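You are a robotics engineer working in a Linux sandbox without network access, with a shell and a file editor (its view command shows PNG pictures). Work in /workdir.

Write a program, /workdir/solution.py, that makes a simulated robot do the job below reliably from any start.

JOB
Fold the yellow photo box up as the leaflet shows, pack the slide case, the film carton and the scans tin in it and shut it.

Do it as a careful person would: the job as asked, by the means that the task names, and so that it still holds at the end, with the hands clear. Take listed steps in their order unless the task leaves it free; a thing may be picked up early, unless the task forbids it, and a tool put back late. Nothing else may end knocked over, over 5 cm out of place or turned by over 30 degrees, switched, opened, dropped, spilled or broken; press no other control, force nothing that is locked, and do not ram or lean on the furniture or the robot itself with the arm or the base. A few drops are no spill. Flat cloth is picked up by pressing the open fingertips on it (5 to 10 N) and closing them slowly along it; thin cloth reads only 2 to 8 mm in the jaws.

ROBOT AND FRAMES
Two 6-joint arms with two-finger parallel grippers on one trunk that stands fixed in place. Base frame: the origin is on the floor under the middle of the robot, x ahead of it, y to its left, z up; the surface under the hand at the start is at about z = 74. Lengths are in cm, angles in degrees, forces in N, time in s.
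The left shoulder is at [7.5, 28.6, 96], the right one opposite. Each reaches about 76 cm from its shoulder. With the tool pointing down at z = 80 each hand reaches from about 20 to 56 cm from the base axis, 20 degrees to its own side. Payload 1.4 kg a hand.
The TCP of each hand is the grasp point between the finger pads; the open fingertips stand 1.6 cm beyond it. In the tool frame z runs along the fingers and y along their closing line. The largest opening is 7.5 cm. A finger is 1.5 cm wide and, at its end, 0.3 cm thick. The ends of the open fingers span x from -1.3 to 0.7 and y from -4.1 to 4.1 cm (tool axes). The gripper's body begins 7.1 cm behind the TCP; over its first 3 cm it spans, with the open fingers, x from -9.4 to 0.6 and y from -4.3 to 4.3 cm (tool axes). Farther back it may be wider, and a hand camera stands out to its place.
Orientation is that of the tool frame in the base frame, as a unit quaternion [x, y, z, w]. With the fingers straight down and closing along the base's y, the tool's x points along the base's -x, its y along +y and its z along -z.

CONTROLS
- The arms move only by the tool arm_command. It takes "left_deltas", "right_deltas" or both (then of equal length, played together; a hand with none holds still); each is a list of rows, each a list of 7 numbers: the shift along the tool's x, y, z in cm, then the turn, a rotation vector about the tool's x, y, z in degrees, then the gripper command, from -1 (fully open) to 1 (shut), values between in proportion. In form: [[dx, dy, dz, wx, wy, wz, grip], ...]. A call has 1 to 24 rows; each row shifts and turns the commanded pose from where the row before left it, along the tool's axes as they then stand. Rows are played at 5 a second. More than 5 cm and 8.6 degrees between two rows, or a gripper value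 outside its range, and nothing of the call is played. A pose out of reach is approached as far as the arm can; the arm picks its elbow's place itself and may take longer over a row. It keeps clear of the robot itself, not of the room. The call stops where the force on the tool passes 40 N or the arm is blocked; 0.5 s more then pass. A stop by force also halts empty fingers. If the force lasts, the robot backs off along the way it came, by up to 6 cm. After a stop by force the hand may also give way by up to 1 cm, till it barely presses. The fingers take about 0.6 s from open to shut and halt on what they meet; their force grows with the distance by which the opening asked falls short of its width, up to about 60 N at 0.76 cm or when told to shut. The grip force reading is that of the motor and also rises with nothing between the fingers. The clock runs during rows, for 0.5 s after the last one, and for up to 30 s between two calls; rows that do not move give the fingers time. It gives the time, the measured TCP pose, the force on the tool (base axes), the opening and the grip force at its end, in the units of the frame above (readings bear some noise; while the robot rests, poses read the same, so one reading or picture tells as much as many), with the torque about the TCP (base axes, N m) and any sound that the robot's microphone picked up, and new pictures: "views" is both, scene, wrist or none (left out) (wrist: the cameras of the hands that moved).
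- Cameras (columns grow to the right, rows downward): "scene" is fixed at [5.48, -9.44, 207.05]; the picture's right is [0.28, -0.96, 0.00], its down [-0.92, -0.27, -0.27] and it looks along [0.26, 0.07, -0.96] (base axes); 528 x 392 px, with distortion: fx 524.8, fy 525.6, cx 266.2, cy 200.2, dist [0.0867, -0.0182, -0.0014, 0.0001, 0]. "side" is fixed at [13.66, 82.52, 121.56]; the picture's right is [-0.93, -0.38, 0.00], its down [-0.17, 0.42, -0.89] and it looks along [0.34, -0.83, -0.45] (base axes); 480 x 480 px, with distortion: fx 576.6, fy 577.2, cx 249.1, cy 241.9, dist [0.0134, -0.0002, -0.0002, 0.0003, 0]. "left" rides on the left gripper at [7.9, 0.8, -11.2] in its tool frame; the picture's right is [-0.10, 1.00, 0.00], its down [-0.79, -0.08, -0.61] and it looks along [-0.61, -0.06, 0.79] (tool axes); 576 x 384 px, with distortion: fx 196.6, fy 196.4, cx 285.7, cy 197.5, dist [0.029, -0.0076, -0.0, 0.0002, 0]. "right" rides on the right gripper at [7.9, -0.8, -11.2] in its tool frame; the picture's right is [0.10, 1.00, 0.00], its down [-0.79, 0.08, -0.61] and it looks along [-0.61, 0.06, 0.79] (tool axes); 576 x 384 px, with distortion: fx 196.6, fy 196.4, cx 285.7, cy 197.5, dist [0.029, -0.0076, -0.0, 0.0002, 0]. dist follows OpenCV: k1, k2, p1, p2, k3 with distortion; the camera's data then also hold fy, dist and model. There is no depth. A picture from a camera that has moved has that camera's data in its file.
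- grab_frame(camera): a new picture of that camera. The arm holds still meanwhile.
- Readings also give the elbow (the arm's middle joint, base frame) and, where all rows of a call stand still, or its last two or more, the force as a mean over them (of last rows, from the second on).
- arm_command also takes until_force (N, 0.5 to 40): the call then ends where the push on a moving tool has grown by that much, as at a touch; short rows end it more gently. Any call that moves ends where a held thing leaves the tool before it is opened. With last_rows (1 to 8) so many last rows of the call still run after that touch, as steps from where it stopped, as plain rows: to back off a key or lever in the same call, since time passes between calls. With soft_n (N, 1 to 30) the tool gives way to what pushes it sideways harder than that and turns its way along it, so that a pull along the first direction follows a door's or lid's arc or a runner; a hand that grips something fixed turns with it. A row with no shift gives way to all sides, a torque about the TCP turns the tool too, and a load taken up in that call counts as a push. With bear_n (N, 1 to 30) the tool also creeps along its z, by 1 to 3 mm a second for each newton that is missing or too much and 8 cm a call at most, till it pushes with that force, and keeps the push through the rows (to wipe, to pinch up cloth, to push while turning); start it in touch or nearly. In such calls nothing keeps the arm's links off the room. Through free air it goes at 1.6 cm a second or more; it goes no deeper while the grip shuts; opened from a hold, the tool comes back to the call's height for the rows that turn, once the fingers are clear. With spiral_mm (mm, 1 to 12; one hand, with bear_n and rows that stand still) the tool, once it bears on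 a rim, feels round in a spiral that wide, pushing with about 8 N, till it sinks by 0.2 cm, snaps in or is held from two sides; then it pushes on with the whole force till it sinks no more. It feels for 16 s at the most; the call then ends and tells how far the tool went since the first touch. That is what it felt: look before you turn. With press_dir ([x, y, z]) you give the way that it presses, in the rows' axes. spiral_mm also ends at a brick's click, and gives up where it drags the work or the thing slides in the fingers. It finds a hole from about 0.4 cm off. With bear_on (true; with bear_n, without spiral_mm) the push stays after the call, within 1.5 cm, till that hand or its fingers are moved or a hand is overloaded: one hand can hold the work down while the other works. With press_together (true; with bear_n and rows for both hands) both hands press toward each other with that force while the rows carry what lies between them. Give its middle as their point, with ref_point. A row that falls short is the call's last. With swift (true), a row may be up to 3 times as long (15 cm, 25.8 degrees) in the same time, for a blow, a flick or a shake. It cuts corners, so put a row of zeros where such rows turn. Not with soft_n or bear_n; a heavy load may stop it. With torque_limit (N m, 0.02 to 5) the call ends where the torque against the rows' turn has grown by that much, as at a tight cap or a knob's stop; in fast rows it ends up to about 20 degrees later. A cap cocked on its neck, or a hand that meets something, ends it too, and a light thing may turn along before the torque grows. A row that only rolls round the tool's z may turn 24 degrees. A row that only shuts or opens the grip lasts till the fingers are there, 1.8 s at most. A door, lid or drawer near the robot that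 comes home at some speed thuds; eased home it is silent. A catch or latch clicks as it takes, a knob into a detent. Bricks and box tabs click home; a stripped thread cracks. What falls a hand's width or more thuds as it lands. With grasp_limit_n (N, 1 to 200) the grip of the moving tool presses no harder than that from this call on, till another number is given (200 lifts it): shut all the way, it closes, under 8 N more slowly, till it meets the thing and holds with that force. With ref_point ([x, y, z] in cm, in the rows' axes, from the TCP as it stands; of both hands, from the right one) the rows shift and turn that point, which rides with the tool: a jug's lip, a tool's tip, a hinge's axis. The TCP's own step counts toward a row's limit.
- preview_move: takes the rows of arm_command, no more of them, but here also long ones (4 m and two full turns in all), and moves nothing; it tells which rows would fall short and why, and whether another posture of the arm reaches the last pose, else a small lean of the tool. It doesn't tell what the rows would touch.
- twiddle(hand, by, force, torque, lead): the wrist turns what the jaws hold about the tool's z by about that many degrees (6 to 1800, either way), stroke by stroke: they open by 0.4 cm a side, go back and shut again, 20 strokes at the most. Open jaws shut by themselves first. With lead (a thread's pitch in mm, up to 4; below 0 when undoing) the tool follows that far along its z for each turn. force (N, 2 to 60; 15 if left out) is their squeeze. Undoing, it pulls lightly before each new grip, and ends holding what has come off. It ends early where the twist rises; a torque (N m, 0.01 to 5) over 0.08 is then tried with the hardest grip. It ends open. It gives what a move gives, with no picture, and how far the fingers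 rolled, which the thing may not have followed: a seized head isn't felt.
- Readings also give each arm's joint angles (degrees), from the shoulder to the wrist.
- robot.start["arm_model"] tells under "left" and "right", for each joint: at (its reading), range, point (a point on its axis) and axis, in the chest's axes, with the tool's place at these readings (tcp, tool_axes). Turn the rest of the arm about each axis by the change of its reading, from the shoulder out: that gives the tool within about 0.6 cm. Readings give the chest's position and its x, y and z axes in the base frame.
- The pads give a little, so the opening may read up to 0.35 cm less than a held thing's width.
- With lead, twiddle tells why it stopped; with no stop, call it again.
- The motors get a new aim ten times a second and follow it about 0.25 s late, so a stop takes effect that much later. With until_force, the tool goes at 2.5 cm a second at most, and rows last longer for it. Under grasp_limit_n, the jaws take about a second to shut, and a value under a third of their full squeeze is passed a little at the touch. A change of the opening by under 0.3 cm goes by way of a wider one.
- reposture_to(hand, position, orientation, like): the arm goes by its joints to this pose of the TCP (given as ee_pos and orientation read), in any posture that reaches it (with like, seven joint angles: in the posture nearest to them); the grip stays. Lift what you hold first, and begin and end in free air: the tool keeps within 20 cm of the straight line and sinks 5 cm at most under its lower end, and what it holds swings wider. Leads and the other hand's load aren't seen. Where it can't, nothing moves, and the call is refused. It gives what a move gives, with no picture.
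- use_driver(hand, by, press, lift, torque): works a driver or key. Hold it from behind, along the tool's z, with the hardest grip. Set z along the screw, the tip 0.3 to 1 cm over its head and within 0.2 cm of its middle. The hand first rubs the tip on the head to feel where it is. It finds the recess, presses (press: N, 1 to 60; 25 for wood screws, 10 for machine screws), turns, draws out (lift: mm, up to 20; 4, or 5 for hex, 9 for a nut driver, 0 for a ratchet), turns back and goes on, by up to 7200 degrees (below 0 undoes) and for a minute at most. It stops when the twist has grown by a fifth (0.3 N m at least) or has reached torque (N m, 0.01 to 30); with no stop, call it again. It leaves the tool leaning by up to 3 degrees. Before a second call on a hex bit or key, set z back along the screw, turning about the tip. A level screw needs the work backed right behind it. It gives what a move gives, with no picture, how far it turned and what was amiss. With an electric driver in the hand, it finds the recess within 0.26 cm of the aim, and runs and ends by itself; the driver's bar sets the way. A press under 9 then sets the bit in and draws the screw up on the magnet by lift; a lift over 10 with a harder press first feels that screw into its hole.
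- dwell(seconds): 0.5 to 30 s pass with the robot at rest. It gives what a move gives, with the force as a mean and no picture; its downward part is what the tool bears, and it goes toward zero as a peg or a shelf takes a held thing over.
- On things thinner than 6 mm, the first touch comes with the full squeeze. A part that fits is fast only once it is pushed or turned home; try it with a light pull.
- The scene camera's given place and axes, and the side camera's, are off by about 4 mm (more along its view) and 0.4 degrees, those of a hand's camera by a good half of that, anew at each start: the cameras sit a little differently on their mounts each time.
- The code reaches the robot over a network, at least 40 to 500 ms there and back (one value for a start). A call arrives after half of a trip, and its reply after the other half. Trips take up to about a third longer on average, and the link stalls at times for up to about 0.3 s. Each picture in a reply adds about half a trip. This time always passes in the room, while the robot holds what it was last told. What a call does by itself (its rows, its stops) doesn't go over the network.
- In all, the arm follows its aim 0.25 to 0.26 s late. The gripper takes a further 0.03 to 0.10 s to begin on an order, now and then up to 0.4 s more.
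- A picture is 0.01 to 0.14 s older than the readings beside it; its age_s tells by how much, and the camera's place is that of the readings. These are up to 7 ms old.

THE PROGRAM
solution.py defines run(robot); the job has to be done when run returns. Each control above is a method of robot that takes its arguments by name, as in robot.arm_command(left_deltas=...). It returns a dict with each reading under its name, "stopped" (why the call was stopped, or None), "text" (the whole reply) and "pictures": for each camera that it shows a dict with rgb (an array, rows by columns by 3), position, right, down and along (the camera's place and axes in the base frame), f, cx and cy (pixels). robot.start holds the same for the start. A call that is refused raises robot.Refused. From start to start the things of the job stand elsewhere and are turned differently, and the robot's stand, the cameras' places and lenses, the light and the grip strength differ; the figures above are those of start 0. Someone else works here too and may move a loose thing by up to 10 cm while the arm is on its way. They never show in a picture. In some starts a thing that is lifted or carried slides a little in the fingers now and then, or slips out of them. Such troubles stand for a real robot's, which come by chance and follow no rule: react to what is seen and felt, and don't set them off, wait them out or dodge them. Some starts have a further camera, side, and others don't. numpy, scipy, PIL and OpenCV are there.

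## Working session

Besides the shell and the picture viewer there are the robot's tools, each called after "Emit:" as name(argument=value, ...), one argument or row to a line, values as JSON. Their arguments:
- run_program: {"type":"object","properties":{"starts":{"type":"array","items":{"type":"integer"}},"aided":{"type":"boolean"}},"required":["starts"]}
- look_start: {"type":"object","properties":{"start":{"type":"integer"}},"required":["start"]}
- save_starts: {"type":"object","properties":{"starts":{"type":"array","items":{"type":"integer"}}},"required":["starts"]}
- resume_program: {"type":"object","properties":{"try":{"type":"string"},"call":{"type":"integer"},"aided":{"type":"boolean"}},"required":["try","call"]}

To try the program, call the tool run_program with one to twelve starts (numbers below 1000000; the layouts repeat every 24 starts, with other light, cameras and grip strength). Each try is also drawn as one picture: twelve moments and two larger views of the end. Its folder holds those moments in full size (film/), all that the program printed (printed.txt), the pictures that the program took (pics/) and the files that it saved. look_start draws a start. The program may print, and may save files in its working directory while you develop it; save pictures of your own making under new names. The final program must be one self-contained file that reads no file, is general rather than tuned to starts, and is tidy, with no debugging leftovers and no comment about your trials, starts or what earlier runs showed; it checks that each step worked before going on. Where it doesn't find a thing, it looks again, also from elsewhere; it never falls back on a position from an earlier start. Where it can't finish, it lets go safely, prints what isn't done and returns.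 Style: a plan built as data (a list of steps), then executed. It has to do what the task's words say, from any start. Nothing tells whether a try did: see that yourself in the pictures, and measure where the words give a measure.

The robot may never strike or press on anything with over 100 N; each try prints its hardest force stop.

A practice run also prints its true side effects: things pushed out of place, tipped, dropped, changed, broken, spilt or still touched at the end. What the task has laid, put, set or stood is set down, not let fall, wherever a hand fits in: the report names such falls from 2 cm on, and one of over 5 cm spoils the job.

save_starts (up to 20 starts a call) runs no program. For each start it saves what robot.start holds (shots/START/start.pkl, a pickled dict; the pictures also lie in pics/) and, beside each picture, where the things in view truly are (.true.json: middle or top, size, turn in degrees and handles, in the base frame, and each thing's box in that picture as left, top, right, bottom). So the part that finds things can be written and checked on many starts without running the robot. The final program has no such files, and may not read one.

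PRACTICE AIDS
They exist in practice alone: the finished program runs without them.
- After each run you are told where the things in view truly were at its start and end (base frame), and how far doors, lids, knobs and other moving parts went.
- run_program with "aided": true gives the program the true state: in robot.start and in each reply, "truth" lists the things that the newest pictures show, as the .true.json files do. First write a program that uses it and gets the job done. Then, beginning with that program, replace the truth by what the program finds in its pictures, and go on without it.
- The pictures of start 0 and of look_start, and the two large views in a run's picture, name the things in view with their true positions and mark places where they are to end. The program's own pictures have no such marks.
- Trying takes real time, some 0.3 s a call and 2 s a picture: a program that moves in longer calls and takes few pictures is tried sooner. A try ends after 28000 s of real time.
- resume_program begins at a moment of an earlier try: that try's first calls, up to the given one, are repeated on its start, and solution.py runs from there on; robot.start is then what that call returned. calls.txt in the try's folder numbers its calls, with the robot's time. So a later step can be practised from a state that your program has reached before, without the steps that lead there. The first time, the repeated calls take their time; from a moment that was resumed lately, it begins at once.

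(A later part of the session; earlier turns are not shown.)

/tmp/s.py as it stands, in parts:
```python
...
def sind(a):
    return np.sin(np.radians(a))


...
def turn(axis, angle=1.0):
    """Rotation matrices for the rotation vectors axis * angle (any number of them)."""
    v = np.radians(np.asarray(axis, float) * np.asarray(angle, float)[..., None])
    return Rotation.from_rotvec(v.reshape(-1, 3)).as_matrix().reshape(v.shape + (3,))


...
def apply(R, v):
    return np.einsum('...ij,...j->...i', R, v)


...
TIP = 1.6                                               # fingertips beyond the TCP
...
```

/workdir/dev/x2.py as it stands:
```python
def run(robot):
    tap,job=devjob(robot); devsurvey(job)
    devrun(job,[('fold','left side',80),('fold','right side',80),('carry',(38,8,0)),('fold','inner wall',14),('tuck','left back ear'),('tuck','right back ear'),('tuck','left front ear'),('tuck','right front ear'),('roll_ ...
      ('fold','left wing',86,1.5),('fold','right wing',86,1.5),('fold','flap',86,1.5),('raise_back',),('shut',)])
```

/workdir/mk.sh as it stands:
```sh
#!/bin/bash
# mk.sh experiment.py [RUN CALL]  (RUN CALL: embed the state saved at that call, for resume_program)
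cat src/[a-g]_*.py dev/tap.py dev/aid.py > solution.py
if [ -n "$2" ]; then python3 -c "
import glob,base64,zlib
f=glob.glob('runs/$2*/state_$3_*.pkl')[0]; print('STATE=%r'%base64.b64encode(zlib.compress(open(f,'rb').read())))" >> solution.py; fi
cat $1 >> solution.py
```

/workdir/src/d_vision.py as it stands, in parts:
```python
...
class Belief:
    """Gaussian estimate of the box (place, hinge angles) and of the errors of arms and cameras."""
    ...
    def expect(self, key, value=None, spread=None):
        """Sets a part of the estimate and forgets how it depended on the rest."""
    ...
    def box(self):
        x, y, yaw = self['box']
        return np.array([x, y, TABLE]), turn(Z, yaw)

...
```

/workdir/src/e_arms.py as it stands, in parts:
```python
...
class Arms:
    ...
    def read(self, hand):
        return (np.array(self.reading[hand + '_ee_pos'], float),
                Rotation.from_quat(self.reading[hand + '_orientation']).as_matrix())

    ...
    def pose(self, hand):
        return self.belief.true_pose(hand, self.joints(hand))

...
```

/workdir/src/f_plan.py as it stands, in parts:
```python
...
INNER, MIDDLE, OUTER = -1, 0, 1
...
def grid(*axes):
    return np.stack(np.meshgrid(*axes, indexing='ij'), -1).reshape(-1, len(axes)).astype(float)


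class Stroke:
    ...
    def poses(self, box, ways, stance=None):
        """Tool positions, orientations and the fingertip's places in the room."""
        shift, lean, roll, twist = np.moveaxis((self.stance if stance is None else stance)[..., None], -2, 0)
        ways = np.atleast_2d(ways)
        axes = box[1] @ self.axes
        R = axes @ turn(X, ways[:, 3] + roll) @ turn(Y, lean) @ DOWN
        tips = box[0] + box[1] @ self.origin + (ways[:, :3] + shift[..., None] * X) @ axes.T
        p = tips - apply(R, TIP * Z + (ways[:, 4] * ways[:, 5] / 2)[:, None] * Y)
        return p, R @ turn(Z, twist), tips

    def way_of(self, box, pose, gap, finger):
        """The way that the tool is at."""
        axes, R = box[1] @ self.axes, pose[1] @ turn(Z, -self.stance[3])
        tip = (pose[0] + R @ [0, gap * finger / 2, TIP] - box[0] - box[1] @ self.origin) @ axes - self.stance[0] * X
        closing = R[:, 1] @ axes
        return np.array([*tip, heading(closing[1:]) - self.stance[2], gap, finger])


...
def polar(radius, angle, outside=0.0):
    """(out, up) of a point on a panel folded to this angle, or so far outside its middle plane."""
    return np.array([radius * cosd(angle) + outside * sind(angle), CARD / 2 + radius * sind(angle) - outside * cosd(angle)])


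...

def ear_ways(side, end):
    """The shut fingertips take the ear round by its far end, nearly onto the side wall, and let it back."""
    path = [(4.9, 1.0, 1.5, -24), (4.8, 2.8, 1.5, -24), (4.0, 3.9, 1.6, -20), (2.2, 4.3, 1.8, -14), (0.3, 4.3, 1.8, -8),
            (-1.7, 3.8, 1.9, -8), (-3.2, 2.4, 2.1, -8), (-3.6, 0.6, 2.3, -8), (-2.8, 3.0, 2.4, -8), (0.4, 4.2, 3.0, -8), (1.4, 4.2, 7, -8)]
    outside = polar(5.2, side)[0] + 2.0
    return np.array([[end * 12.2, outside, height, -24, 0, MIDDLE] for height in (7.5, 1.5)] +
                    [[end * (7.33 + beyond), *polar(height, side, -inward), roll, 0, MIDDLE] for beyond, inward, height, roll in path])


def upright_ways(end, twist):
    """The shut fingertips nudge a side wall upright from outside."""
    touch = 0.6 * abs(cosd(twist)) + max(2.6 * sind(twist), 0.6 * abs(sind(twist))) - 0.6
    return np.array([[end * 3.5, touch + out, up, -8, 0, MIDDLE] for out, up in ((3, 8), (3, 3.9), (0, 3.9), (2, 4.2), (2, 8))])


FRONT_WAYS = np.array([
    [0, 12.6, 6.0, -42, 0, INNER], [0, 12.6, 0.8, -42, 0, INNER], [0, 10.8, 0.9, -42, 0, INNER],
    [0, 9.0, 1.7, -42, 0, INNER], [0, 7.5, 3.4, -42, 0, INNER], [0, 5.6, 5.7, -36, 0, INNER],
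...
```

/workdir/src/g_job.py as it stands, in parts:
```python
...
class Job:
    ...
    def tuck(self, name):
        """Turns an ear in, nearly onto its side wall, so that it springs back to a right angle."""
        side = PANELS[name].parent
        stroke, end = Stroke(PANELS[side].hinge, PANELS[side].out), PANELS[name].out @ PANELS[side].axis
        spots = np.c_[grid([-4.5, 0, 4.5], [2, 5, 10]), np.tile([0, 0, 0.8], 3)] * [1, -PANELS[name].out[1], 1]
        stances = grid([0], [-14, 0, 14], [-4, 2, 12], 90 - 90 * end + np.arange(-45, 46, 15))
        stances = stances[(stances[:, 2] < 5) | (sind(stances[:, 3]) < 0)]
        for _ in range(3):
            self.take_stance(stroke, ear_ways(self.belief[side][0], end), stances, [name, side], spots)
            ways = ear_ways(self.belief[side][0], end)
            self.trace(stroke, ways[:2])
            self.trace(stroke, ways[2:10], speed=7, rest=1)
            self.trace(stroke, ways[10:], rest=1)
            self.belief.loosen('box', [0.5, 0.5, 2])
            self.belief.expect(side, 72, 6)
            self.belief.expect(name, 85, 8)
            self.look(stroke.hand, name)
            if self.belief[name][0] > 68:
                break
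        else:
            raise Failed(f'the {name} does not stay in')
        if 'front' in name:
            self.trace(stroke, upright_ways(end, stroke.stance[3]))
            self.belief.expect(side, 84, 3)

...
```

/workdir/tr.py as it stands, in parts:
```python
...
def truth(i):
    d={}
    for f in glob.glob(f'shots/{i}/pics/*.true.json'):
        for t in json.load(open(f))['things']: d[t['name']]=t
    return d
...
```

```bash
cd /workdir && cat src/d_vision.py dev/tap.py tr.py
```

```text
# ---------------------------------------------------------------- seeing
TABLE = 74.0
HINGES = [name for name in PANELS if name != 'base']


def camera_axes(picture):
    return Rotation.from_matrix(np.array([picture['right'], picture['down'], picture['along']]).T).as_matrix()


class View:
    """A picture, with the joint angles of the arm that took it."""

    def __init__(self, name, picture, mount):
        self.name, self.picture = name, picture
        self.pose = np.array(picture['position'], float), camera_axes(picture)
        if mount:
            R = self.pose[1] @ mount[1].T
            self.joints = joints_for(name, self.pose[0] - R @ mount[0], R)[0]
        self.rgb = picture['rgb'].astype(np.float32)
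        red, green, blue = np.moveaxis(self.rgb, -1, 0)
        self.light = (red + green + blue) / 3
        self.tint = green - blue
        self.yellow = np.clip((self.tint / (3 * self.light + 20) - 0.12) / 0.12, 0, 1) * (red > 0.9 * green)
        self.clear = np.ones(self.light.shape, np.float32)
        self.eye, self.axes = self.pose

    def local(self, points):
        return (points - self.eye) @ self.axes

    def project(self, local):
        """Pixels of points given in the camera's axes; NaN where it cannot see them."""
        c = self.picture
        k1, k2, p1, p2, k3 = c['dist']
        depth = np.where(local[..., 2] > 0.4 * norm(local), local[..., 2], np.nan)
        x, y = local[..., 0] / depth, local[..., 1] / depth
        r = x * x + y * y
        s = 1 + r * (k1 + r * (k2 + r * k3))
        return np.stack([c['cx'] + c['f'] * (x * s + 2 * p1 * x * y + p2 * (r + 2 * x * x)),
                         c['cy'] + c['fy'] * (y * s + 2 * p2 * x * y + p1 * (r + 2 * y * y))], -1)

    def rays(self, pixels):
        c = self.picture
        K = np.array([[c['f'], 0, c['cx']], [0, c['fy'], c['cy']], [0, 0, 1]])
        flat = cv2.undistortPoints(np.asarray(pixels, float).reshape(-1, 1, 2), K, np.array(c['dist'], float))
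        return unit(np.c_[flat[:, 0], np.ones(len(flat))])

    def sample(self, image, local):
        """The image's values at points given in the camera's axes; NaN outside it."""
        pixels = np.nan_to_num(self.project(local), nan=-9.0)
        return map_coordinates(image, [pixels[..., 1], pixels[..., 0]], order=1, cval=np.nan, output=np.float32)

    def hide(self, centres, radii):
        """Marks what these spheres may cover as not clear."""
        local = self.local(centres)
        ahead = (norm(local) > radii + 3) & (local[:, 2] > 0)
        height, width = self.clear.shape
        rays = self.rays(np.stack(np.meshgrid(np.arange(2, width, 4), np.arange(2, height, 4)), -1))
        covered = (rays @ local[ahead].T > np.sqrt(norm(local[ahead]) ** 2 - radii[ahead] ** 2)).any(1)
        self.clear *= 1 - cv2.resize(covered.reshape(-1, len(range(2, width, 4))).astype(np.float32), (width, height))


class Belief:
    """Gaussian estimate of the box (place, hinge angles) and of the errors of arms and cameras."""

    def __init__(self, start):
        self.slots, mean, spread = {}, [], []
        parts = [('box', [0] * 3, [50] * 3)] + [(name, [0], [0.2]) for name in HINGES]
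        for hand in HANDS:
            parts += [((hand, 'joints'), [0, 0, 0, -1, 0, 0], [0.7, 0.8, 1.0, 2.5, 1.5, 2.0]),
                      ((hand, 'stand'), [0, 0, 0, 0, -0.8, 0], [0.3, 0.3, 0.3, 0.5, 0.5, 0.2]),
                      ((hand, 'mount'), [0] * 6, [0.2] * 3 + [0.25] * 3), ((hand, 'play'), [0] * 6, [1] * 6)]
        parts += [(('scene', 'mount'), [0] * 6, [0.5] * 3 + [0.4] * 3), (('scene', 'play'), [0] * 6, [1] * 6)]
        for key, value, sigma in parts:
            self.slots[key] = np.arange(len(mean), len(mean) + len(value))
            mean += value
            spread += sigma
        self.x, self.cov = np.array(mean, float), np.diag(np.square(spread))
        self.mounts = {'scene': None}
        for hand in HANDS:
            R = Rotation.from_quat(start[hand + '_orientation']).as_matrix()
            picture = start['pictures'][hand]
            self.mounts[hand] = R.T @ np.subtract(picture['position'], start[hand + '_ee_pos']), R.T @ camera_axes(picture)

    def __getitem__(self, key):
        return self.x[self.slots[key]]

    def expect(self, key, value=None, spread=None):
        """Sets a part of the estimate and forgets how it depended on the rest."""
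        i = self.slots[key]
        if value is not None:
            self.x[i] = value
        if spread is not None:
            self.cov[i], self.cov[:, i] = 0, 0
            self.cov[i, i] = np.square(spread)

    def loosen(self, key, spread):
        i = self.slots[key]
        self.cov[i, i] += np.square(spread)

    def angles(self):
        return {name: float(self[name][0]) for name in HINGES}

    def box(self):
        x, y, yaw = self['box']
        return np.array([x, y, TABLE]), turn(Z, yaw)

    def true_pose(self, hand, q):
        """Where the tool truly is when its joints read q."""
        p, R = tool_pose(hand, q + self[hand, 'joints'])
        stand, play = self[hand, 'stand'], self[hand, 'play']
        lean = turn(stand[3:])
        return (p - TABLE * Z) @ lean.T + TABLE * Z + stand[:3] + play[:3], turn(play[3:]) @ lean @ R

    def reading_for(self, hand, p, R):
        """What the joints read when the tool truly is at this pose."""
        stand, play = self[hand, 'stand'], self[hand, 'play']
        lean = turn(stand[3:])
        q, _ = joints_for(hand, (p - TABLE * Z - stand[:3] - play[:3]) @ lean + TABLE * Z, lean.T @ turn(-play[3:]) @ R)
        return q - self[hand, 'joints']

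    def camera(self, view):
        mount = self[view.name, 'mount']
        if view.name == 'scene':
            mount = mount + self['scene', 'play']
            return view.pose[0] + mount[:3], turn(mount[3:]) @ view.pose[1]
        p, R = self.true_pose(view.name, view.joints)
        offset, axes = self.mounts[view.name]
        return p + R @ (offset + mount[:3]), R @ turn(mount[3:]) @ axes

    def camera_in_box(self, view):
        (eye, axes), (p, R) = self.camera(view), self.box()
        return (eye - p) @ R, R.T @ axes

    def camera_rates(self, view):
        """How the camera shifts and turns in the box frame as each part of the estimate grows."""
        eye, axes = self.camera_in_box(view)
        shifts, spins = np.zeros((2, len(self.x), 3))
        for key, slot in self.slots.items():
            for i in slot if key == 'box' or key[0] == view.name else ():
                self.x[i] += 0.01
                moved = self.camera_in_box(view)
                self.x[i] -= 0.01
                shifts[i], spins[i] = (moved[0] - eye) / 0.01, np.radians(rotvec(moved[1] @ axes.T)) / 0.01
        return shifts, spins

    def outline(self, view, names, rated=True):
        """The edges of the named panels as the view should show them.

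        Gives their points, the outward direction across each (one pixel long), whether card lies
        behind it, and how many pixels it moves outward as each part of the estimate grows.
        """
        poses = panel_poses(self.angles())
        eye, axes = self.camera_in_box(view)
        points = card_points(poses, 'rim', names)
        owner = np.concatenate([[name] * len(PANELS[name].rim) for name in names])
        outward = np.vstack([PANELS[name].rim_normals @ poses[name][1].T for name in names])
        upward = np.array([poses[name][1][:, 2] for name in owner])
        across = unit(np.cross(np.cross(upward, outward), points - eye))
        across *= np.sign((across * outward).sum(1))[:, None]
        points = points + upward * np.sign((across * upward).sum(1))[:, None] * CARD / 2
        distance = norm(points - eye)
        pixel = (distance / view.picture['f'])[:, None]
        behind = card_depth(poses, eye, unit(points + across * 0.06 - eye))
        free = (behind > distance + 0.7) & (card_depth(poses, eye, unit(points - eye)) > distance - 0.7)
        backed = np.isfinite(card_depth(poses, eye, unit(points + across * pixel * 3 - eye)))
        free &= backed == np.isfinite(behind)
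        local = (points - eye) @ axes
        free &= view.sample(view.clear, local) > 0.9
        shifts, spins = self.camera_rates(view) if rated else np.zeros((2, len(self.x), 3))
        rates = -across @ shifts.T - np.cross(points - eye, across) @ spins.T
        for name in names:
            mine, hinge = owner == name, name
            while hinge != 'base':
                p, R = poses[hinge]
                arm = points[mine] - p - R @ PANELS[hinge].hinge
                rates[mine, self.slots[hinge][0]] = np.radians(np.cross(arm, across[mine]) @ R @ PANELS[hinge].axis)
                hinge = PANELS[hinge].parent
        return local[free], (across * pixel @ axes)[free], backed[free], (rates / pixel)[free], owner[free]

    def fit(self, view, hinges=()):
        """Updates the estimate from the card's edges; gives the share of them that was found."""
        self.expect((view.name, 'play'), 0, [0.15] * 3 + [0.1 if view.name == 'scene' else 0.35] * 3)
        if hinges:
            prior, cov = self.x.copy(), self.cov.copy()
            self.match(view, [name for name in PANELS if not any(name in family(hinge) for hinge in hinges)])
            angles = [self.search(view, hinge) for hinge in hinges]
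            self.x, self.cov = prior, cov
            for hinge, angle in zip(hinges, angles):
                self.expect(hinge, angle, 3)
        return self.match(view, list(PANELS))

    def search(self, view, hinge):
        """Sets a hinge to the angle that explains the view best, nearness to the expected one counting a little."""
        expected, scores = self[hinge][0], {}
        for angle in np.arange(0, 121, 3.0):
            self.expect(hinge, angle)
            local, across, backed = self.outline(view, family(hinge), False)[:3]
            offset, found = find_edges(view, local, across, backed, np.full(len(local), 5), 5)
            support = np.where(found, 1 - abs(offset) / 8, -0.5) * np.where(backed, 0.5, 1)
            scores[angle] = support.sum() - abs(angle - expected) / 8
        self.expect(hinge, max(scores, key=scores.get))
        return self[hinge][0]

    def match(self, view, names):
        prior, stiffness, cov = self.x.copy(), np.linalg.inv(self.cov), self.cov
        for widest in (30, 22, 14, 9, 6, 4, 3):
            local, across, backed, rates, owner = self.outline(view, names)
            if len(local) < 30:
                break
            reach = np.clip(3 * np.sqrt(((rates @ self.cov) * rates).sum(1)), 3, widest)
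            offset, found = find_edges(view, local, across, backed, reach, widest)
            step = np.zeros(len(prior))
            for scale in (2, 1, 0.5, 0.5):
                miss = offset - rates @ step
                weight = found / (1 + (miss / (scale * reach)) ** 2) ** 2 / (0.8 * reach) ** 2
                information = stiffness + rates.T @ (rates * weight[:, None])
                step = np.linalg.solve(information, rates.T @ (weight * offset) + stiffness @ (prior - self.x))
            self.x += step
            cov = np.linalg.inv(information)
        else:
            good = found & (abs(miss) < 2)
            share = good[~backed].sum() / max((~backed).sum(), 40)
            self.seen = {name: (int(good[owner == name].sum()), int((owner == name).sum())) for name in PANELS}
            if share > 0.5:
                self.cov = cov
                return share
        self.x = prior
        return 0.0


def find_edges(view, local, across, backed, reach, widest):
    """For each expected edge point: how many pixels outward it truly lies, and whether it was found."""
    steps = np.arange(-widest - 3, widest + 3.1, 0.5)
    line = local[:, None] + across[:, None] * steps[:, None]
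    yellow, tint, light = (view.sample(image, line) for image in (view.yellow, view.tint, view.light))
    windows = np.lib.stride_tricks.sliding_window_view(np.stack([yellow, tint, light]), 13, axis=-1)
    inner, outer = windows[..., :6].mean(-1), windows[..., 7:].mean(-1)
    shade = np.minimum(abs(inner[2] - outer[2]) / (inner[2] + outer[2] + 10) * 12, 1.2) * np.minimum(inner[0], outer[0])
    score = np.nan_to_num(np.where(backed[:, None], shade, inner[0] - outer[0]))
    away = abs(steps[6:-6]) / reach[:, None]
    best = np.where(away > 1, -1, score - 0.2 * away).argmax(1)
    rows = np.arange(len(best))
    profile = np.nan_to_num(np.where(backed[:, None], windows[2][rows, best], windows[1][rows, best]))
    drop = profile[:, :1] - profile[:, -1:]
    inside = np.clip((profile - profile[:, -1:]) / np.where(abs(drop) < 1, 1, drop), 0, 1)
    return steps[best] + 0.5 * (inside.sum(1) - 0.5), score[rows, best] > 0.45


def best_place(looks, points, weights, middle, span, step):
    """The place (x, y, yaw) at which the weighted points collect the most from the (view, image) pairs."""
    score = 0.0
    for _ in range(3):
        xs, ys, yaws = (m + np.arange(-s, s + 1e-6, d) for m, s, d in zip(middle, span, step))
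        spots = np.stack(np.meshgrid(xs, ys, TABLE, indexing='ij'), -1).reshape(-1, 1, 3)
        scores = np.array([sum(np.nan_to_num(view.sample(image, view.local(spots + points @ turn(Z, yaw).T))) @ weights
                               for view, image in looks) for yaw in yaws])
        i, j = np.unravel_index(scores.argmax(), scores.shape)
        middle, span, step, score = np.r_[spots[j, 0, :2], yaws[i]], np.array(step), np.array(step) / 3, scores[i, j]
    return middle, score / abs(weights).sum()


def find_box(views, angles, middle, span):
    """Rough place of the box, folded to these angles, and how well it matches."""
    poses = panel_poses(angles)
    card = card_points(poses, 'face')[::9]
    grid = np.stack(np.meshgrid(np.arange(-18, 19, 2.0), np.arange(-23, 36, 2.0), 0), -1).reshape(-1, 3)
    apart = cKDTree(card_points(poses, 'face')[:, :2]).query(grid[:, :2])[0]
    ring = grid[(apart > 1.2) & (apart < 3.5)]
    looks = [(view, (2 * view.yellow - 1) * view.clear) for view in views]
    return best_place(looks, np.vstack([card, ring]), np.r_[np.ones(len(card)), -np.ones(len(ring))], middle, span, (2.5, 2.5, 8))


def leaflet_face(across, up):
    """Points on the leaflet's face, from the middle of its foot."""
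    across, up = np.broadcast_arrays(across, up)
    return np.stack([14.4 * up, across, 26.5 * up], -1).reshape(-1, 3)


def find_leaflet(views):
    across, up = np.linspace(-20, 20, 15), np.linspace(0.03, 0.96, 10)
    face = leaflet_face(across[:, None], up)
    foot = leaflet_face(across, 0)
    ring = np.vstack([foot - 1.2 * X, foot - 2.5 * X, leaflet_face(across, 1.05), leaflet_face(22.2, up), leaflet_face(-22.2, up)])
    looks = []
    for view in views:
        green = view.rgb[..., 1]
        if (view.yellow > 0.9).sum() > 500:
            bright = (green / np.percentile(green[view.yellow > 0.9], 60) - 0.85) / 0.12
            looks.append((view, np.clip(bright, -1, 1) * view.clear))
    weights = np.r_[np.ones(len(face)), -2 * np.ones(len(ring))]
    return best_place(looks, np.vstack([face, ring]), weights, (60, 15, 0), (27, 36, 56), (3, 3, 8))



# ======== development tap (not part of the final program)
import pickle,time as _time
np.set_printoptions(suppress=True,precision=2,linewidth=200)
LOG=open('log.txt','w')
def log(*a): print(*a,file=LOG,flush=True)
SHORT={'left side':'LS','right side':'RS','left front ear':'LFE','right front ear':'RFE','left back ear':'LBE','right back ear':'RBE','front wall':'FW','wall top':'WT','inner wall':'IW','back wall':'BW','lid':'LID','flap':'FLAP','left wing':'LW','right wing':'RW'}
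def things(r):
    t=r.get('truth') or []
    if isinstance(t,dict): t=t['things']
    return {x['name'].replace('yellow photo box ','').replace('lid wing','wing').replace('lid flap','flap'):x for x in t}
def f1(v): return '['+' '.join(f'{x:.1f}' for x in v)+']'
def f2(v): return '['+' '.join(f'{x:.2f}' for x in v)+']'
class Tap:
    def __init__(s,robot):
        s.r=robot; s.start=robot.start; s.Refused=robot.Refused; s.n=0; s.rec=[]; s.T=things(robot.start); s.shown={}; s.t0=_time.time(); s.hook=None; s.keep(('start',{}),robot.start)
    def keep(s,call,r):
        s.rec.append((call,{k:({c:{a:b for a,b in p.items() if a!='rgb'} for c,p in v.items()} if k=='pictures' else v) for k,v in r.items()}))
        if s.n%10==0: s.save()
    def save(s): pickle.dump(s.rec,open('rec.pkl','wb'))
    def changes(s):
        now={SHORT[n]:f"{s.T[n]['now']:.0f}".replace('-0','0') for n in SHORT if n in s.T}
        b=s.T.get('yellow photo box')
        if b: now['B']=f"{b['centre'][0]},{b['centre'][1]},{b['yaw']:.0f}"+(f",z{b['centre'][2]}" if abs(b['centre'][2]-74.1)>.15 else '')+(f",t{b['tilt']}" if b['tilt'] else '')
        out=' '.join(f'{k}={v}' for k,v in now.items() if s.shown.get(k,'0')!=v); s.shown=now; return out
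    def __getattr__(s,name):
        def call(**k):
            s.n+=1
            try: r=getattr(s.r,name)(**k)
            except s.Refused as e: log(s.n,'REFUSED',name,e); raise
            s.T.update(things(r)); s.keep((name,k),r)
            if s.hook: s.hook(name,k,r)
            return r
        return call
import json,glob,pickle
def truth(i):
    d={}
    for f in glob.glob(f'shots/{i}/pics/*.true.json'):
        for t in json.load(open(f))['things']: d[t['name']]=t
    return d
def L(i): return pickle.load(open(f'shots/{i}/start.pkl','rb'))
```

```bash
cd /workdir && cat dev/reach2.py; ./mk.sh dev/x2.py && time python3 dry.py 21 30; ls runs | tail -8; ls runs/033*/ | head -50
```

```text
import sys; sys.path[:0]=['dev','.']
import glob,time
for f in sorted(glob.glob('src/[a-g]_*.py')): exec(open(f).read())
np.set_printoptions(suppress=True,precision=1,linewidth=200)
class Stop(Exception): pass
class J(Job):
    def __init__(s,place,leaf=62):
        from tr import L
        s.belief=Belief(L(0)); s.belief.expect('box',place); s.things={}; s.leaflet=(leaf,12,0)
    def take_stance(s,stroke,ways,shifts,rolls,skip,spots=None):
        stances = grid(shifts, [-36, -27, -18, -9, 0, 9, 18, 27, 36], rolls, [0, 1])
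        s.r=choose(stroke, ways, stances, s.belief.box(), s.room(skip), spots, s.room()); raise Stop
OPS=[('lift','left side',17),('push','left side',138,77),('lift','right side',17),('push','right side',138,77)]+[('tuck',f'{a} {b} ear',90) for b in ('front','back') for a in ('left','right')]+[('lift','wall top',17),('roll_front',None)]+[x for n in ('left wing','right wing','flap') for x in (('lift',n,17),('push',n,170,95))]
def costs(place,ops=range(99),leaf=62):
    j=J(place,leaf); out=[]
    for i,op in enumerate(OPS):
        if i in ops:
            try: getattr(j,op[0])(*op[1:-1])
            except Stop: out.append('%4.1f%s'%(j.r[0],j.r[1][0]) if j.r[1] else '  -  ')
        if op[-1]: j.belief.expect(op[1],op[-1])
        else:
            for n in ('front wall','wall top','inner wall','left side','right side'): j.belief.expect(n,90)
    return out
if __name__=='__main__':
    print('              lLS   pLS   lRS   pRS   LFE   RFE   LBE   RBE   lIW   FW    lLW   pLW   lRW   pRW   lFL   pFL')
    for place in eval(sys.argv[1]):
        t=time.time(); print('%12s'%','.join(map(str,place)),*costs(place),'%.0fs'%(time.time()-t),flush=True)
== fold left side 80 t= 0.0
  plan 0.2/0.0s left [  0.   9.   0. 180.] None
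== fold right side 80 t= 31.500000000000004
  plan 0.0/0.0s left [0. 0. 0. 0.] None
== carry (38, 8, 0) t= 63.59999999999999
== fold inner wall 14 t= 71.29999999999998
  plan 0.0/0.1s 0.0/0.0s 0.3/0.0s left [  1.5   9.    0.  180. ] None
== tuck left back ear t= 83.19999999999997
  plan 4.4/1.4s left [ 0.  0.  2. 15.] [4.6 -4.9 0.1]
== tuck right back ear t= 96.09999999999997
  plan inf/0.0s 3.8/0.4s left [  0. -14.  12. 195.] [4.6 -9.9 0.1]
== tuck left front ear t= 110.29999999999995
  plan inf/0.3s None None None
Failed: out of reach
dry ok
026_start21
027_start21
028_start21
029_start21
030_start21
031_start21
032_start21
033_start21
belief_121.pkl
belief_128.pkl
belief_133.pkl
belief_139.pkl
belief_144.pkl
belief_149.pkl
belief_157.pkl
belief_161.pkl
belief_164.pkl
belief_168.pkl
belief_178.pkl
belief_183.pkl
belief_187.pkl
belief_192.pkl
belief_201.pkl
calls.txt
film
film.png
log.txt
pics
printed.txt
prior_121.pkl
prior_128.pkl
prior_133.pkl
prior_139.pkl
prior_144.pkl
prior_149.pkl
prior_157.pkl
prior_161.pkl
prior_164.pkl
prior_168.pkl
prior_178.pkl
prior_183.pkl
prior_187.pkl
prior_192.pkl
prior_201.pkl
rec.pkl
solution.py
state_129_fold_left_side_81.pkl
state_140_fold_inner_wall_5.pkl
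state_149_carry_(38,_8,_0).pkl
state_161_tuck_left_back_ear.pkl
state_168_tuck_right_back_ear.pkl
state_183_tuck_left_front_ear.pkl
state_192_tuck_right_front_ear.pkl
state_217_roll_front.pkl
real	0m3.518s
user	0m3.371s
sys	0m0.455s
```

View /workdir/start0/pics/000_side.png

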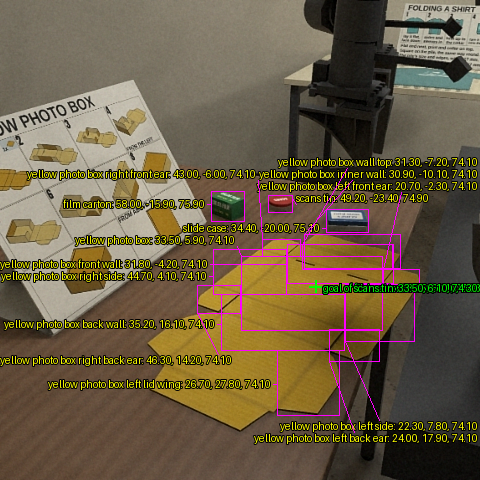

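```bash
cd /workdir && cat > dev/reach2.py <<'EOF'
import sys; sys.path[:0]=['dev','.']
import glob,time
for f in sorted(glob.glob('src/[a-h]_*.py')): exec(open(f).read())
np.set_printoptions(suppress=True,precision=1,linewidth=200)
class Stop(Exception): pass
_ch=choose; LAST=[]
def choose(*a,**k):
    r=_ch(*a,**k); LAST.append(r); return r
class J(Job):
    def __init__(s,place,leaf=62):
        from tr import L
        s.belief=Belief(L(0)); s.belief.expect('box',place); s.things={}; s.leaflet=(leaf,12,0); s.holding=None
    def hold(s,*a): raise Stop
    def make_way(s,*a): raise Stop
OPS=[(('fold','left side',80),84),(('fold','right side',80),84),(('fold','inner wall',14),20)]+[(('tuck',f'{a} {b} ear'),88) for b in ('back','front') for a in ('left','right')]+[(('roll_front',),None)]+[(('fold',n,86),86) for n in ('left wing','right wing','flap')]+[(('raise_back',),55),(('shut',),0)]
def costs(place,ops=range(99),leaf=62):
    j=J(place,leaf); out=[]
    for i,(op,res) in enumerate(OPS):
        if i in ops:
            try: getattr(j,op[0])(*op[1:])
            except (Stop,Failed): r=LAST[-1]; out.append('%4.1f%s'%(r[0],r[1][0]) if r[1] else '  -  ')
        else: out.append('     ')
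        if op[0]=='raise_back': j.belief.expect('back wall',res)
        elif res: j.belief.expect(op[1],res)
        else:
            for n in ('front wall','wall top','inner wall','left side','right side'): j.belief.expect(n,90)
    return out
if __name__=='__main__':
    print('              LS    RS    IW    LBE   RBE   LFE   RFE   FW    LW    RW    FLAP  BACK  SHUT')
    for place in eval(sys.argv[1]):
        t=time.time(); print('%12s'%','.join(map(str,place)),*costs(place,*[eval(a) for a in sys.argv[2:]]),'%.0fs'%(time.time()-t),flush=True)
EOF
python3 dev/reach2.py "[(x,y,a) for x in (36,40,44) for y in (-6,1,8,15) for a in (0,)]+[(40,y,a) for y in (0,8) for a in (-30,-15,15,30)]"
```

```text
              LS    RS    IW    LBE   RBE   LFE   RFE   FW    LW    RW    FLAP  BACK  SHUT
     36,-6,0  3.2r  0.2r  0.3r   -    2.2l   -    2.3r  1.1r  0.8l  0.0l  0.3l  0.3l  4.2l 2s
      36,1,0  3.5l  0.7l  0.3r   -    1.9l   -    2.2r  1.6r  0.7l  0.0l  0.3l  0.2l  4.2l 2s
      36,8,0  3.1l  0.2l  0.3l   -    2.2l   -    2.9r  1.6r  1.3l  0.0l  0.3l  0.2l  4.3l 2s
     36,15,0  2.3l  0.0l  0.3l   -    2.7l   -     -    1.3r  0.7l  0.0l  0.3l  0.2l  4.4l 2s
     40,-6,0  2.7l  0.8r  0.3r  3.5l   -    1.7r   -    1.4r  2.8l  0.1l  0.3l  0.3l  4.3l 3s
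      40,1,0  2.7l  1.6l  0.7r  2.3l   -    2.3r   -    1.6r  4.9l  0.0l  0.3l  0.3l  4.2l 4s
      40,8,0  2.7r  0.7l  0.7l  1.0l   -    4.6r   -    1.4r   -    0.0l  0.3l  0.2l  4.2l 3s
     40,15,0  2.2l  0.2l  0.3l  0.8l   -     -     -    1.7r   -    0.0l  0.3l  0.2l  4.4l 2s
     44,-6,0   -    3.2r  0.3r  0.6l   -    0.3r   -    1.6r   -    0.3l  0.3l  0.7l  5.0l 3s
      44,1,0   -     -    0.7r  0.4l   -    0.6r   -    1.6r   -    0.3l  0.3l  0.3l  4.2l 3s
      44,8,0   -    2.2l  1.5l  0.2l   -    0.6r   -    1.4r   -    0.8l  0.3l  0.2l  4.3l 2s
     44,15,0   -    1.6l  0.3l  0.6l   -    0.6r   -    2.0r   -    0.4l  0.3l  0.4l  4.5l 2s
    40,0,-30  0.2r  0.3r  0.4l  0.2l   -     -    1.3r  3.2r   -     -    0.3l  0.4l  6.1l 2s
    40,0,-15  0.7r  0.8r  1.5l  0.3l   -     -    2.1r  1.4r   -     -    0.3l  0.4l  4.4l 2s
     40,0,15  0.7l  0.8l  0.3r   -    1.5l  0.3r   -    1.7r  1.1l  0.0l  0.4l  0.4l  4.0l 4s
     40,0,30  0.2l  0.3l  0.3r   -    0.8l  0.4r   -    2.4r   -    0.0l   -    0.9l  4.0l 2s
    40,8,-30  0.7r  0.8r  0.3l  0.2l   -     -    2.2r  3.2r   -     -    0.3l  0.4l  7.0l 2s
    40,8,-15  1.5r  1.2l  0.3l  0.3l   -     -    2.1r  1.3r   -    1.0l  0.3l  0.3l  5.3l 2s
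     40,8,15  0.7l  0.2l  0.7r   -    1.5l  0.5r   -    1.6r  1.0l  0.0l  0.4l  0.3l  4.0l 3s
     40,8,30  0.2l  0.2l  0.3r   -    0.8l  0.4r   -    2.1r   -    0.0l   -    0.2l  4.0l 3s
```

```bash
cd /workdir && python3 - <<'EOF'
import re
s=open('src/f_plan.py').read()
s=s.replace("""        p = tips - apply(R, TIP * Z + (ways[:, 4] * ways[:, 5] / 2)[:, None] * Y)
""","""        p = tips - apply(R @ turn(Z, (twist + 90) % 180 - 90), TIP * Z + (ways[:, 4] * ways[:, 5] / 2)[:, None] * Y)
""")
s=s.replace("""        tip = (pose[0] + R @ [0, gap * finger / 2, TIP] - box[0] - box[1] @ self.origin) @ axes - self.stance[0] * X
""","""        tip = pose[0] + R @ turn(Z, (self.stance[3] + 90) % 180 - 90) @ [0, gap * finger / 2, TIP]
        tip = (tip - box[0] - box[1] @ self.origin) @ axes - self.stance[0] * X
""")
a=s.index('def ear_ways'); b=s.index('FRONT_WAYS =')
s=s[:a]+'''def ear_ways(side, end):
    """The outer pad takes the ear round by its far end, nearly onto the side wall, and lets it back."""
    path = [(4.9, 1.2, 1.5), (4.8, 3.0, 1.5), (4.0, 4.1, 1.6), (2.2, 4.4, 1.8), (0.3, 4.3, 1.8), (-1.7, 3.8, 1.9),
            (-3.2, 2.4, 2.1), (-3.6, 0.6, 2.3), (-2.8, 3.0, 2.4), (0.4, 4.2, 3.0), (1.4, 4.2, 7)]
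    outside = polar(5.2, side)[0] + 1.5
    return np.array([[end * 12.2, outside, height, -6, 4.5, OUTER] for height in (7.5, 1.5)] +
                    [[end * (7.33 + beyond), *polar(height, side, -inward), -6, np.interp(beyond, [0, 4.5], [1, 4.5]), OUTER]
                     for beyond, inward, height in path])


def upright_ways(end, twist):
    """The outer pad nudges a side wall upright."""
    touch = max(2.4 * sind(twist), 0.7 * abs(sind(twist))) - 0.1
    return np.array([[end * 3.5, touch + out, up, -4, 5, OUTER] for out, up in ((3, 8), (3, 3.9), (0, 3.9), (2, 4.2), (2, 8))])


'''+s[b:]
open('src/f_plan.py','w').write(s)
s=open('src/g_job.py').read()
s=s.replace("""        stances = grid([0], [-14, 0, 14], [-4, 2, 12], 90 - 90 * end + np.arange(-45, 46, 15))
        stances = stances[(stances[:, 2] < 5) | (sind(stances[:, 3]) < 0)]
""","""        stances = grid([0], [-14, 0, 14], [-6, 0], 90 - 90 * end + np.arange(-45, 46, 15))
        stances = stances[sind(stances[:, 3]) < 0.6]
""")
open('src/g_job.py','w').write(s)
EOF
python3 dev/reach2.py "[(x,y,a) for x in (36,40,44) for y in (-6,1,8,15) for a in (0,)]+[(40,y,a) for y in (0,8) for a in (-30,-15,15,30)]" "range(3,7)"
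```

```text
              LS    RS    IW    LBE   RBE   LFE   RFE   FW    LW    RW    FLAP  BACK  SHUT
     36,-6,0                    1.7l  0.8l  0.5r  1.1r                                     5s
      36,1,0                    0.6l  0.9l  0.6r  1.7r                                     4s
      36,8,0                    0.5l  0.9l  2.7r  2.6r                                     3s
     36,15,0                    0.5l  0.5l   -    1.7l                                     2s
     40,-6,0                    0.6l  1.1l  0.5r  1.4r                                     2s
      40,1,0                    0.5l  0.9l  0.6r  1.4r                                     2s
      40,8,0                    0.5l  1.0l  0.9r  2.6r                                     2s
     40,15,0                    0.4l  0.6l   -    2.9l                                     1s
     44,-6,0                    0.6l   -    0.4r  1.8r                                     1s
      44,1,0                    0.5l  1.6l  0.6r  2.1r                                     2s
      44,8,0                    0.4l  1.0l  0.6r   -                                       1s
     44,15,0                    0.6l  1.1l  1.8r   -                                       1s
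    40,0,-30                    0.3l   -     -    1.9r                                     1s
    40,0,-15                    0.5l   -     -    1.5r                                     2s
     40,0,15                     -    0.8l  0.5r   -                                       4s
     40,0,30                     -    0.8l  0.4r   -                                       2s
    40,8,-30                    0.3l  4.2l   -    2.6r                                     1s
    40,8,-15                    0.4l  1.0l   -    2.9r                                     2s
     40,8,15                    0.6l  0.8l  0.6r   -                                       2s
     40,8,30                     -    0.8l  0.4r   -                                       4s
```

```bash
cd /workdir && python3 - <<'EOF'
from tr import *
import numpy as np
for i in range(24):
    t=truth(i); b=t['yellow photo box']; print(i,b['centre'][:2],round(b['yaw']),*[f"{n[:5]}{t[n]['centre'][:2]}{t[n]['yaw']:.0f}" for n in ('slide case','film carton','scans tin') if n in t],[ (n,v['centre']) for n,v in t.items() if 'photo box' not in n and n not in ('slide case','film carton','scans tin')][:2])
EOF
./mk.sh dev/x2.py && python3 dry.py 21 30
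```

```text
0 [33.5, 5.9] -9 slide[34.4, -20.0]19 film [58.0, -15.9]160 scans[49.2, -23.4]42 []
1 [43.2, 7.8] -19 slide[55.5, -15.4]57 film [42.4, -25.9]-18 scans[32.9, -29.0]31 []
2 [39.6, 16.5] 10 slide[30.3, -11.8]111 film [42.8, -9.3]8 scans[24.3, -2.4]-4 []
3 [39.9, -0.2] -16 slide[57.2, -26.7]80 film [66.8, -15.3]178 scans[40.9, -25.2]67 []
4 [46.4, 6.8] -10 slide[43.4, -26.5]-178 film [68.9, -16.6]145 scans[48.6, -15.7]83 []
5 [41.3, 11.0] -24 slide[32.2, -14.4]19 film [49.3, -25.3]8 scans[39.1, -34.0]122 []
6 [29.7, -3.8] 17 slide[33.5, -27.7]-27 film [46.9, -24.8]-62 scans[21.1, -28.2]-25 []
7 [45.0, 18.8] -4 slide[47.7, -8.0]-73 film [59.3, 0.4]-28 scans[34.0, -6.7]25 []
8 [46.7, 20.6] 12 slide[71.5, -15.4]-121 film [61.6, -9.8]-130 scans[39.9, -4.8]-42 []
9 [42.8, 5.9] -11 slide[33.7, -19.0]-135 film [52.1, -31.5]178 scans[42.9, -29.9]93 []
10 [26.6, 8.8] 25 slide[45.0, -20.8]179 film [43.8, -12.1]99 scans[21.9, -15.8]-161 []
11 [47.8, 16.6] -1 slide[68.3, -18.2]107 film [34.5, -28.1]-120 scans[49.2, -24.0]-55 []
12 [41.0, 11.7] -12 slide[27.7, -18.0]83 film [46.0, -22.9]-20 scans[53.9, -10.2]-138 []
13 [35.6, 13.9] 22 slide[28.4, -26.3]32 film [29.6, -11.9]-66 scans[43.5, -14.7]-135 [('leaflet', [62.3, 10.9, 87.3])]
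14 [35.3, 20.9] 19 slide[37.1, -9.5]15 film [28.4, -6.2]-72 scans[29.6, -21.6]98 []
15 [47.6, 1.8] 12 slide[53.4, -30.3]19 film [63.5, -15.6]60 scans[39.5, -24.8]152 []
16 [39.2, 21.5] 17 slide[53.7, -16.6]-8 film [54.4, -0.7]60 scans[35.3, -4.1]85 []
17 [32.7, 4.5] -7 slide[33.1, -20.9]145 film [45.0, -25.2]-173 scans[29.0, -31.4]-120 []
18 [40.5, 17.7] 36 slide[43.7, -16.5]167 film [56.8, 0.4]-1 scans[54.5, -15.1]2 []
19 [31.5, 26.5] -20 slide[45.9, -14.9]17 film [29.2, -4.6]-76 scans[54.0, -3.5]-31 []
20 [27.5, 11.8] 0 slide[32.0, -23.7]-46 film [47.7, 2.4]19 scans[51.7, -17.2]168 []
21 [35.6, 9.2] 19 slide[28.1, -32.3]-27 film [49.0, -25.3]-38 scans[33.6, -20.2]90 []
22 [26.2, 20.7] 33 slide[50.1, 24.0]-63 film [57.9, -2.0]86 scans[35.5, -7.1]84 []
23 [32.5, -0.8] 14 slide[56.9, -18.8]-174 film [47.0, -29.1]121 scans[26.2, -26.0]128 []
== fold left side 80 t= 0.0
  plan 0.2/0.0s left [  0.   9.   0. 180.] None
== fold right side 80 t= 31.500000000000004
  plan 0.0/0.0s left [0. 0. 0. 0.] None
== carry (38, 8, 0) t= 63.59999999999999
== fold inner wall 14 t= 71.29999999999998
  plan 0.0/0.1s 0.0/0.0s 0.3/0.0s left [  1.5   9.    0.  180. ] None
== tuck left back ear t= 83.19999999999997
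  plan 0.6/0.3s left [ 0.  0.  0. 30.] [0.1 -4.9 0.1]
== tuck right back ear t= 95.69999999999997
  plan 0.5/0.0s left [  0. -14.   0. 225.] [0.1 -4.9 0.1]
== tuck left front ear t= 104.49999999999997
  plan 1.8/1.6s right [  0. -14.   0. 150.] [0.2 4.9 0.1]
== tuck right front ear t= 121.79999999999997
  plan inf/0.0s 2.2/0.3s right [  0.  14.   0. -30.] [0.2 9.9 0.1]
== roll_front t= 138.89999999999998
  plan 2.1/0.8s right [  1.5   0.    0.  180. ] [0.2 4.9 0.1]
== fold left wing 86 1.5 t= 164.00000000000003
  plan 3.7/0.0s left [-1.5 18.   0.   0. ] None
== fold right wing 86 1.5 t= 208.40000000000003
  plan 0.0/0.0s left [  0.   0.   0. 180.] None
== fold flap 86 1.5 t= 249.6
  plan 0.8/0.0s left [  0. -18.   0.   0.] None
== raise_back t= 290.1999999999999
  plan 0.2/0.2s left [0. 0. 0. 0.] [0.1 -2.9 0.1]
  plan 0.0/0.0s left [0. 0. 0. 0.] [0.1 -2.9 0.1]
== shut t= 314.8999999999999
  plan 4.3/0.2s left [ 0. -9. -8.  0.] [0.2 -8.5 0.1]
dry ok
```

```bash
cd /workdir && sed -i 's/(38,8,0)/(38,5,0)/' dev/x2.py && ./mk.sh dev/x2.py && python3 dry.py 21 3
```

```text
  plan 0.0/0.0s left [0. 0. 0. 0.] [0.1 -2.9 0.1]
== shut t= 314.49999999999994
  plan 4.3/0.2s left [ 0.  0. -8.  0.] [0.2 -8.5 0.1]
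dry ok
```

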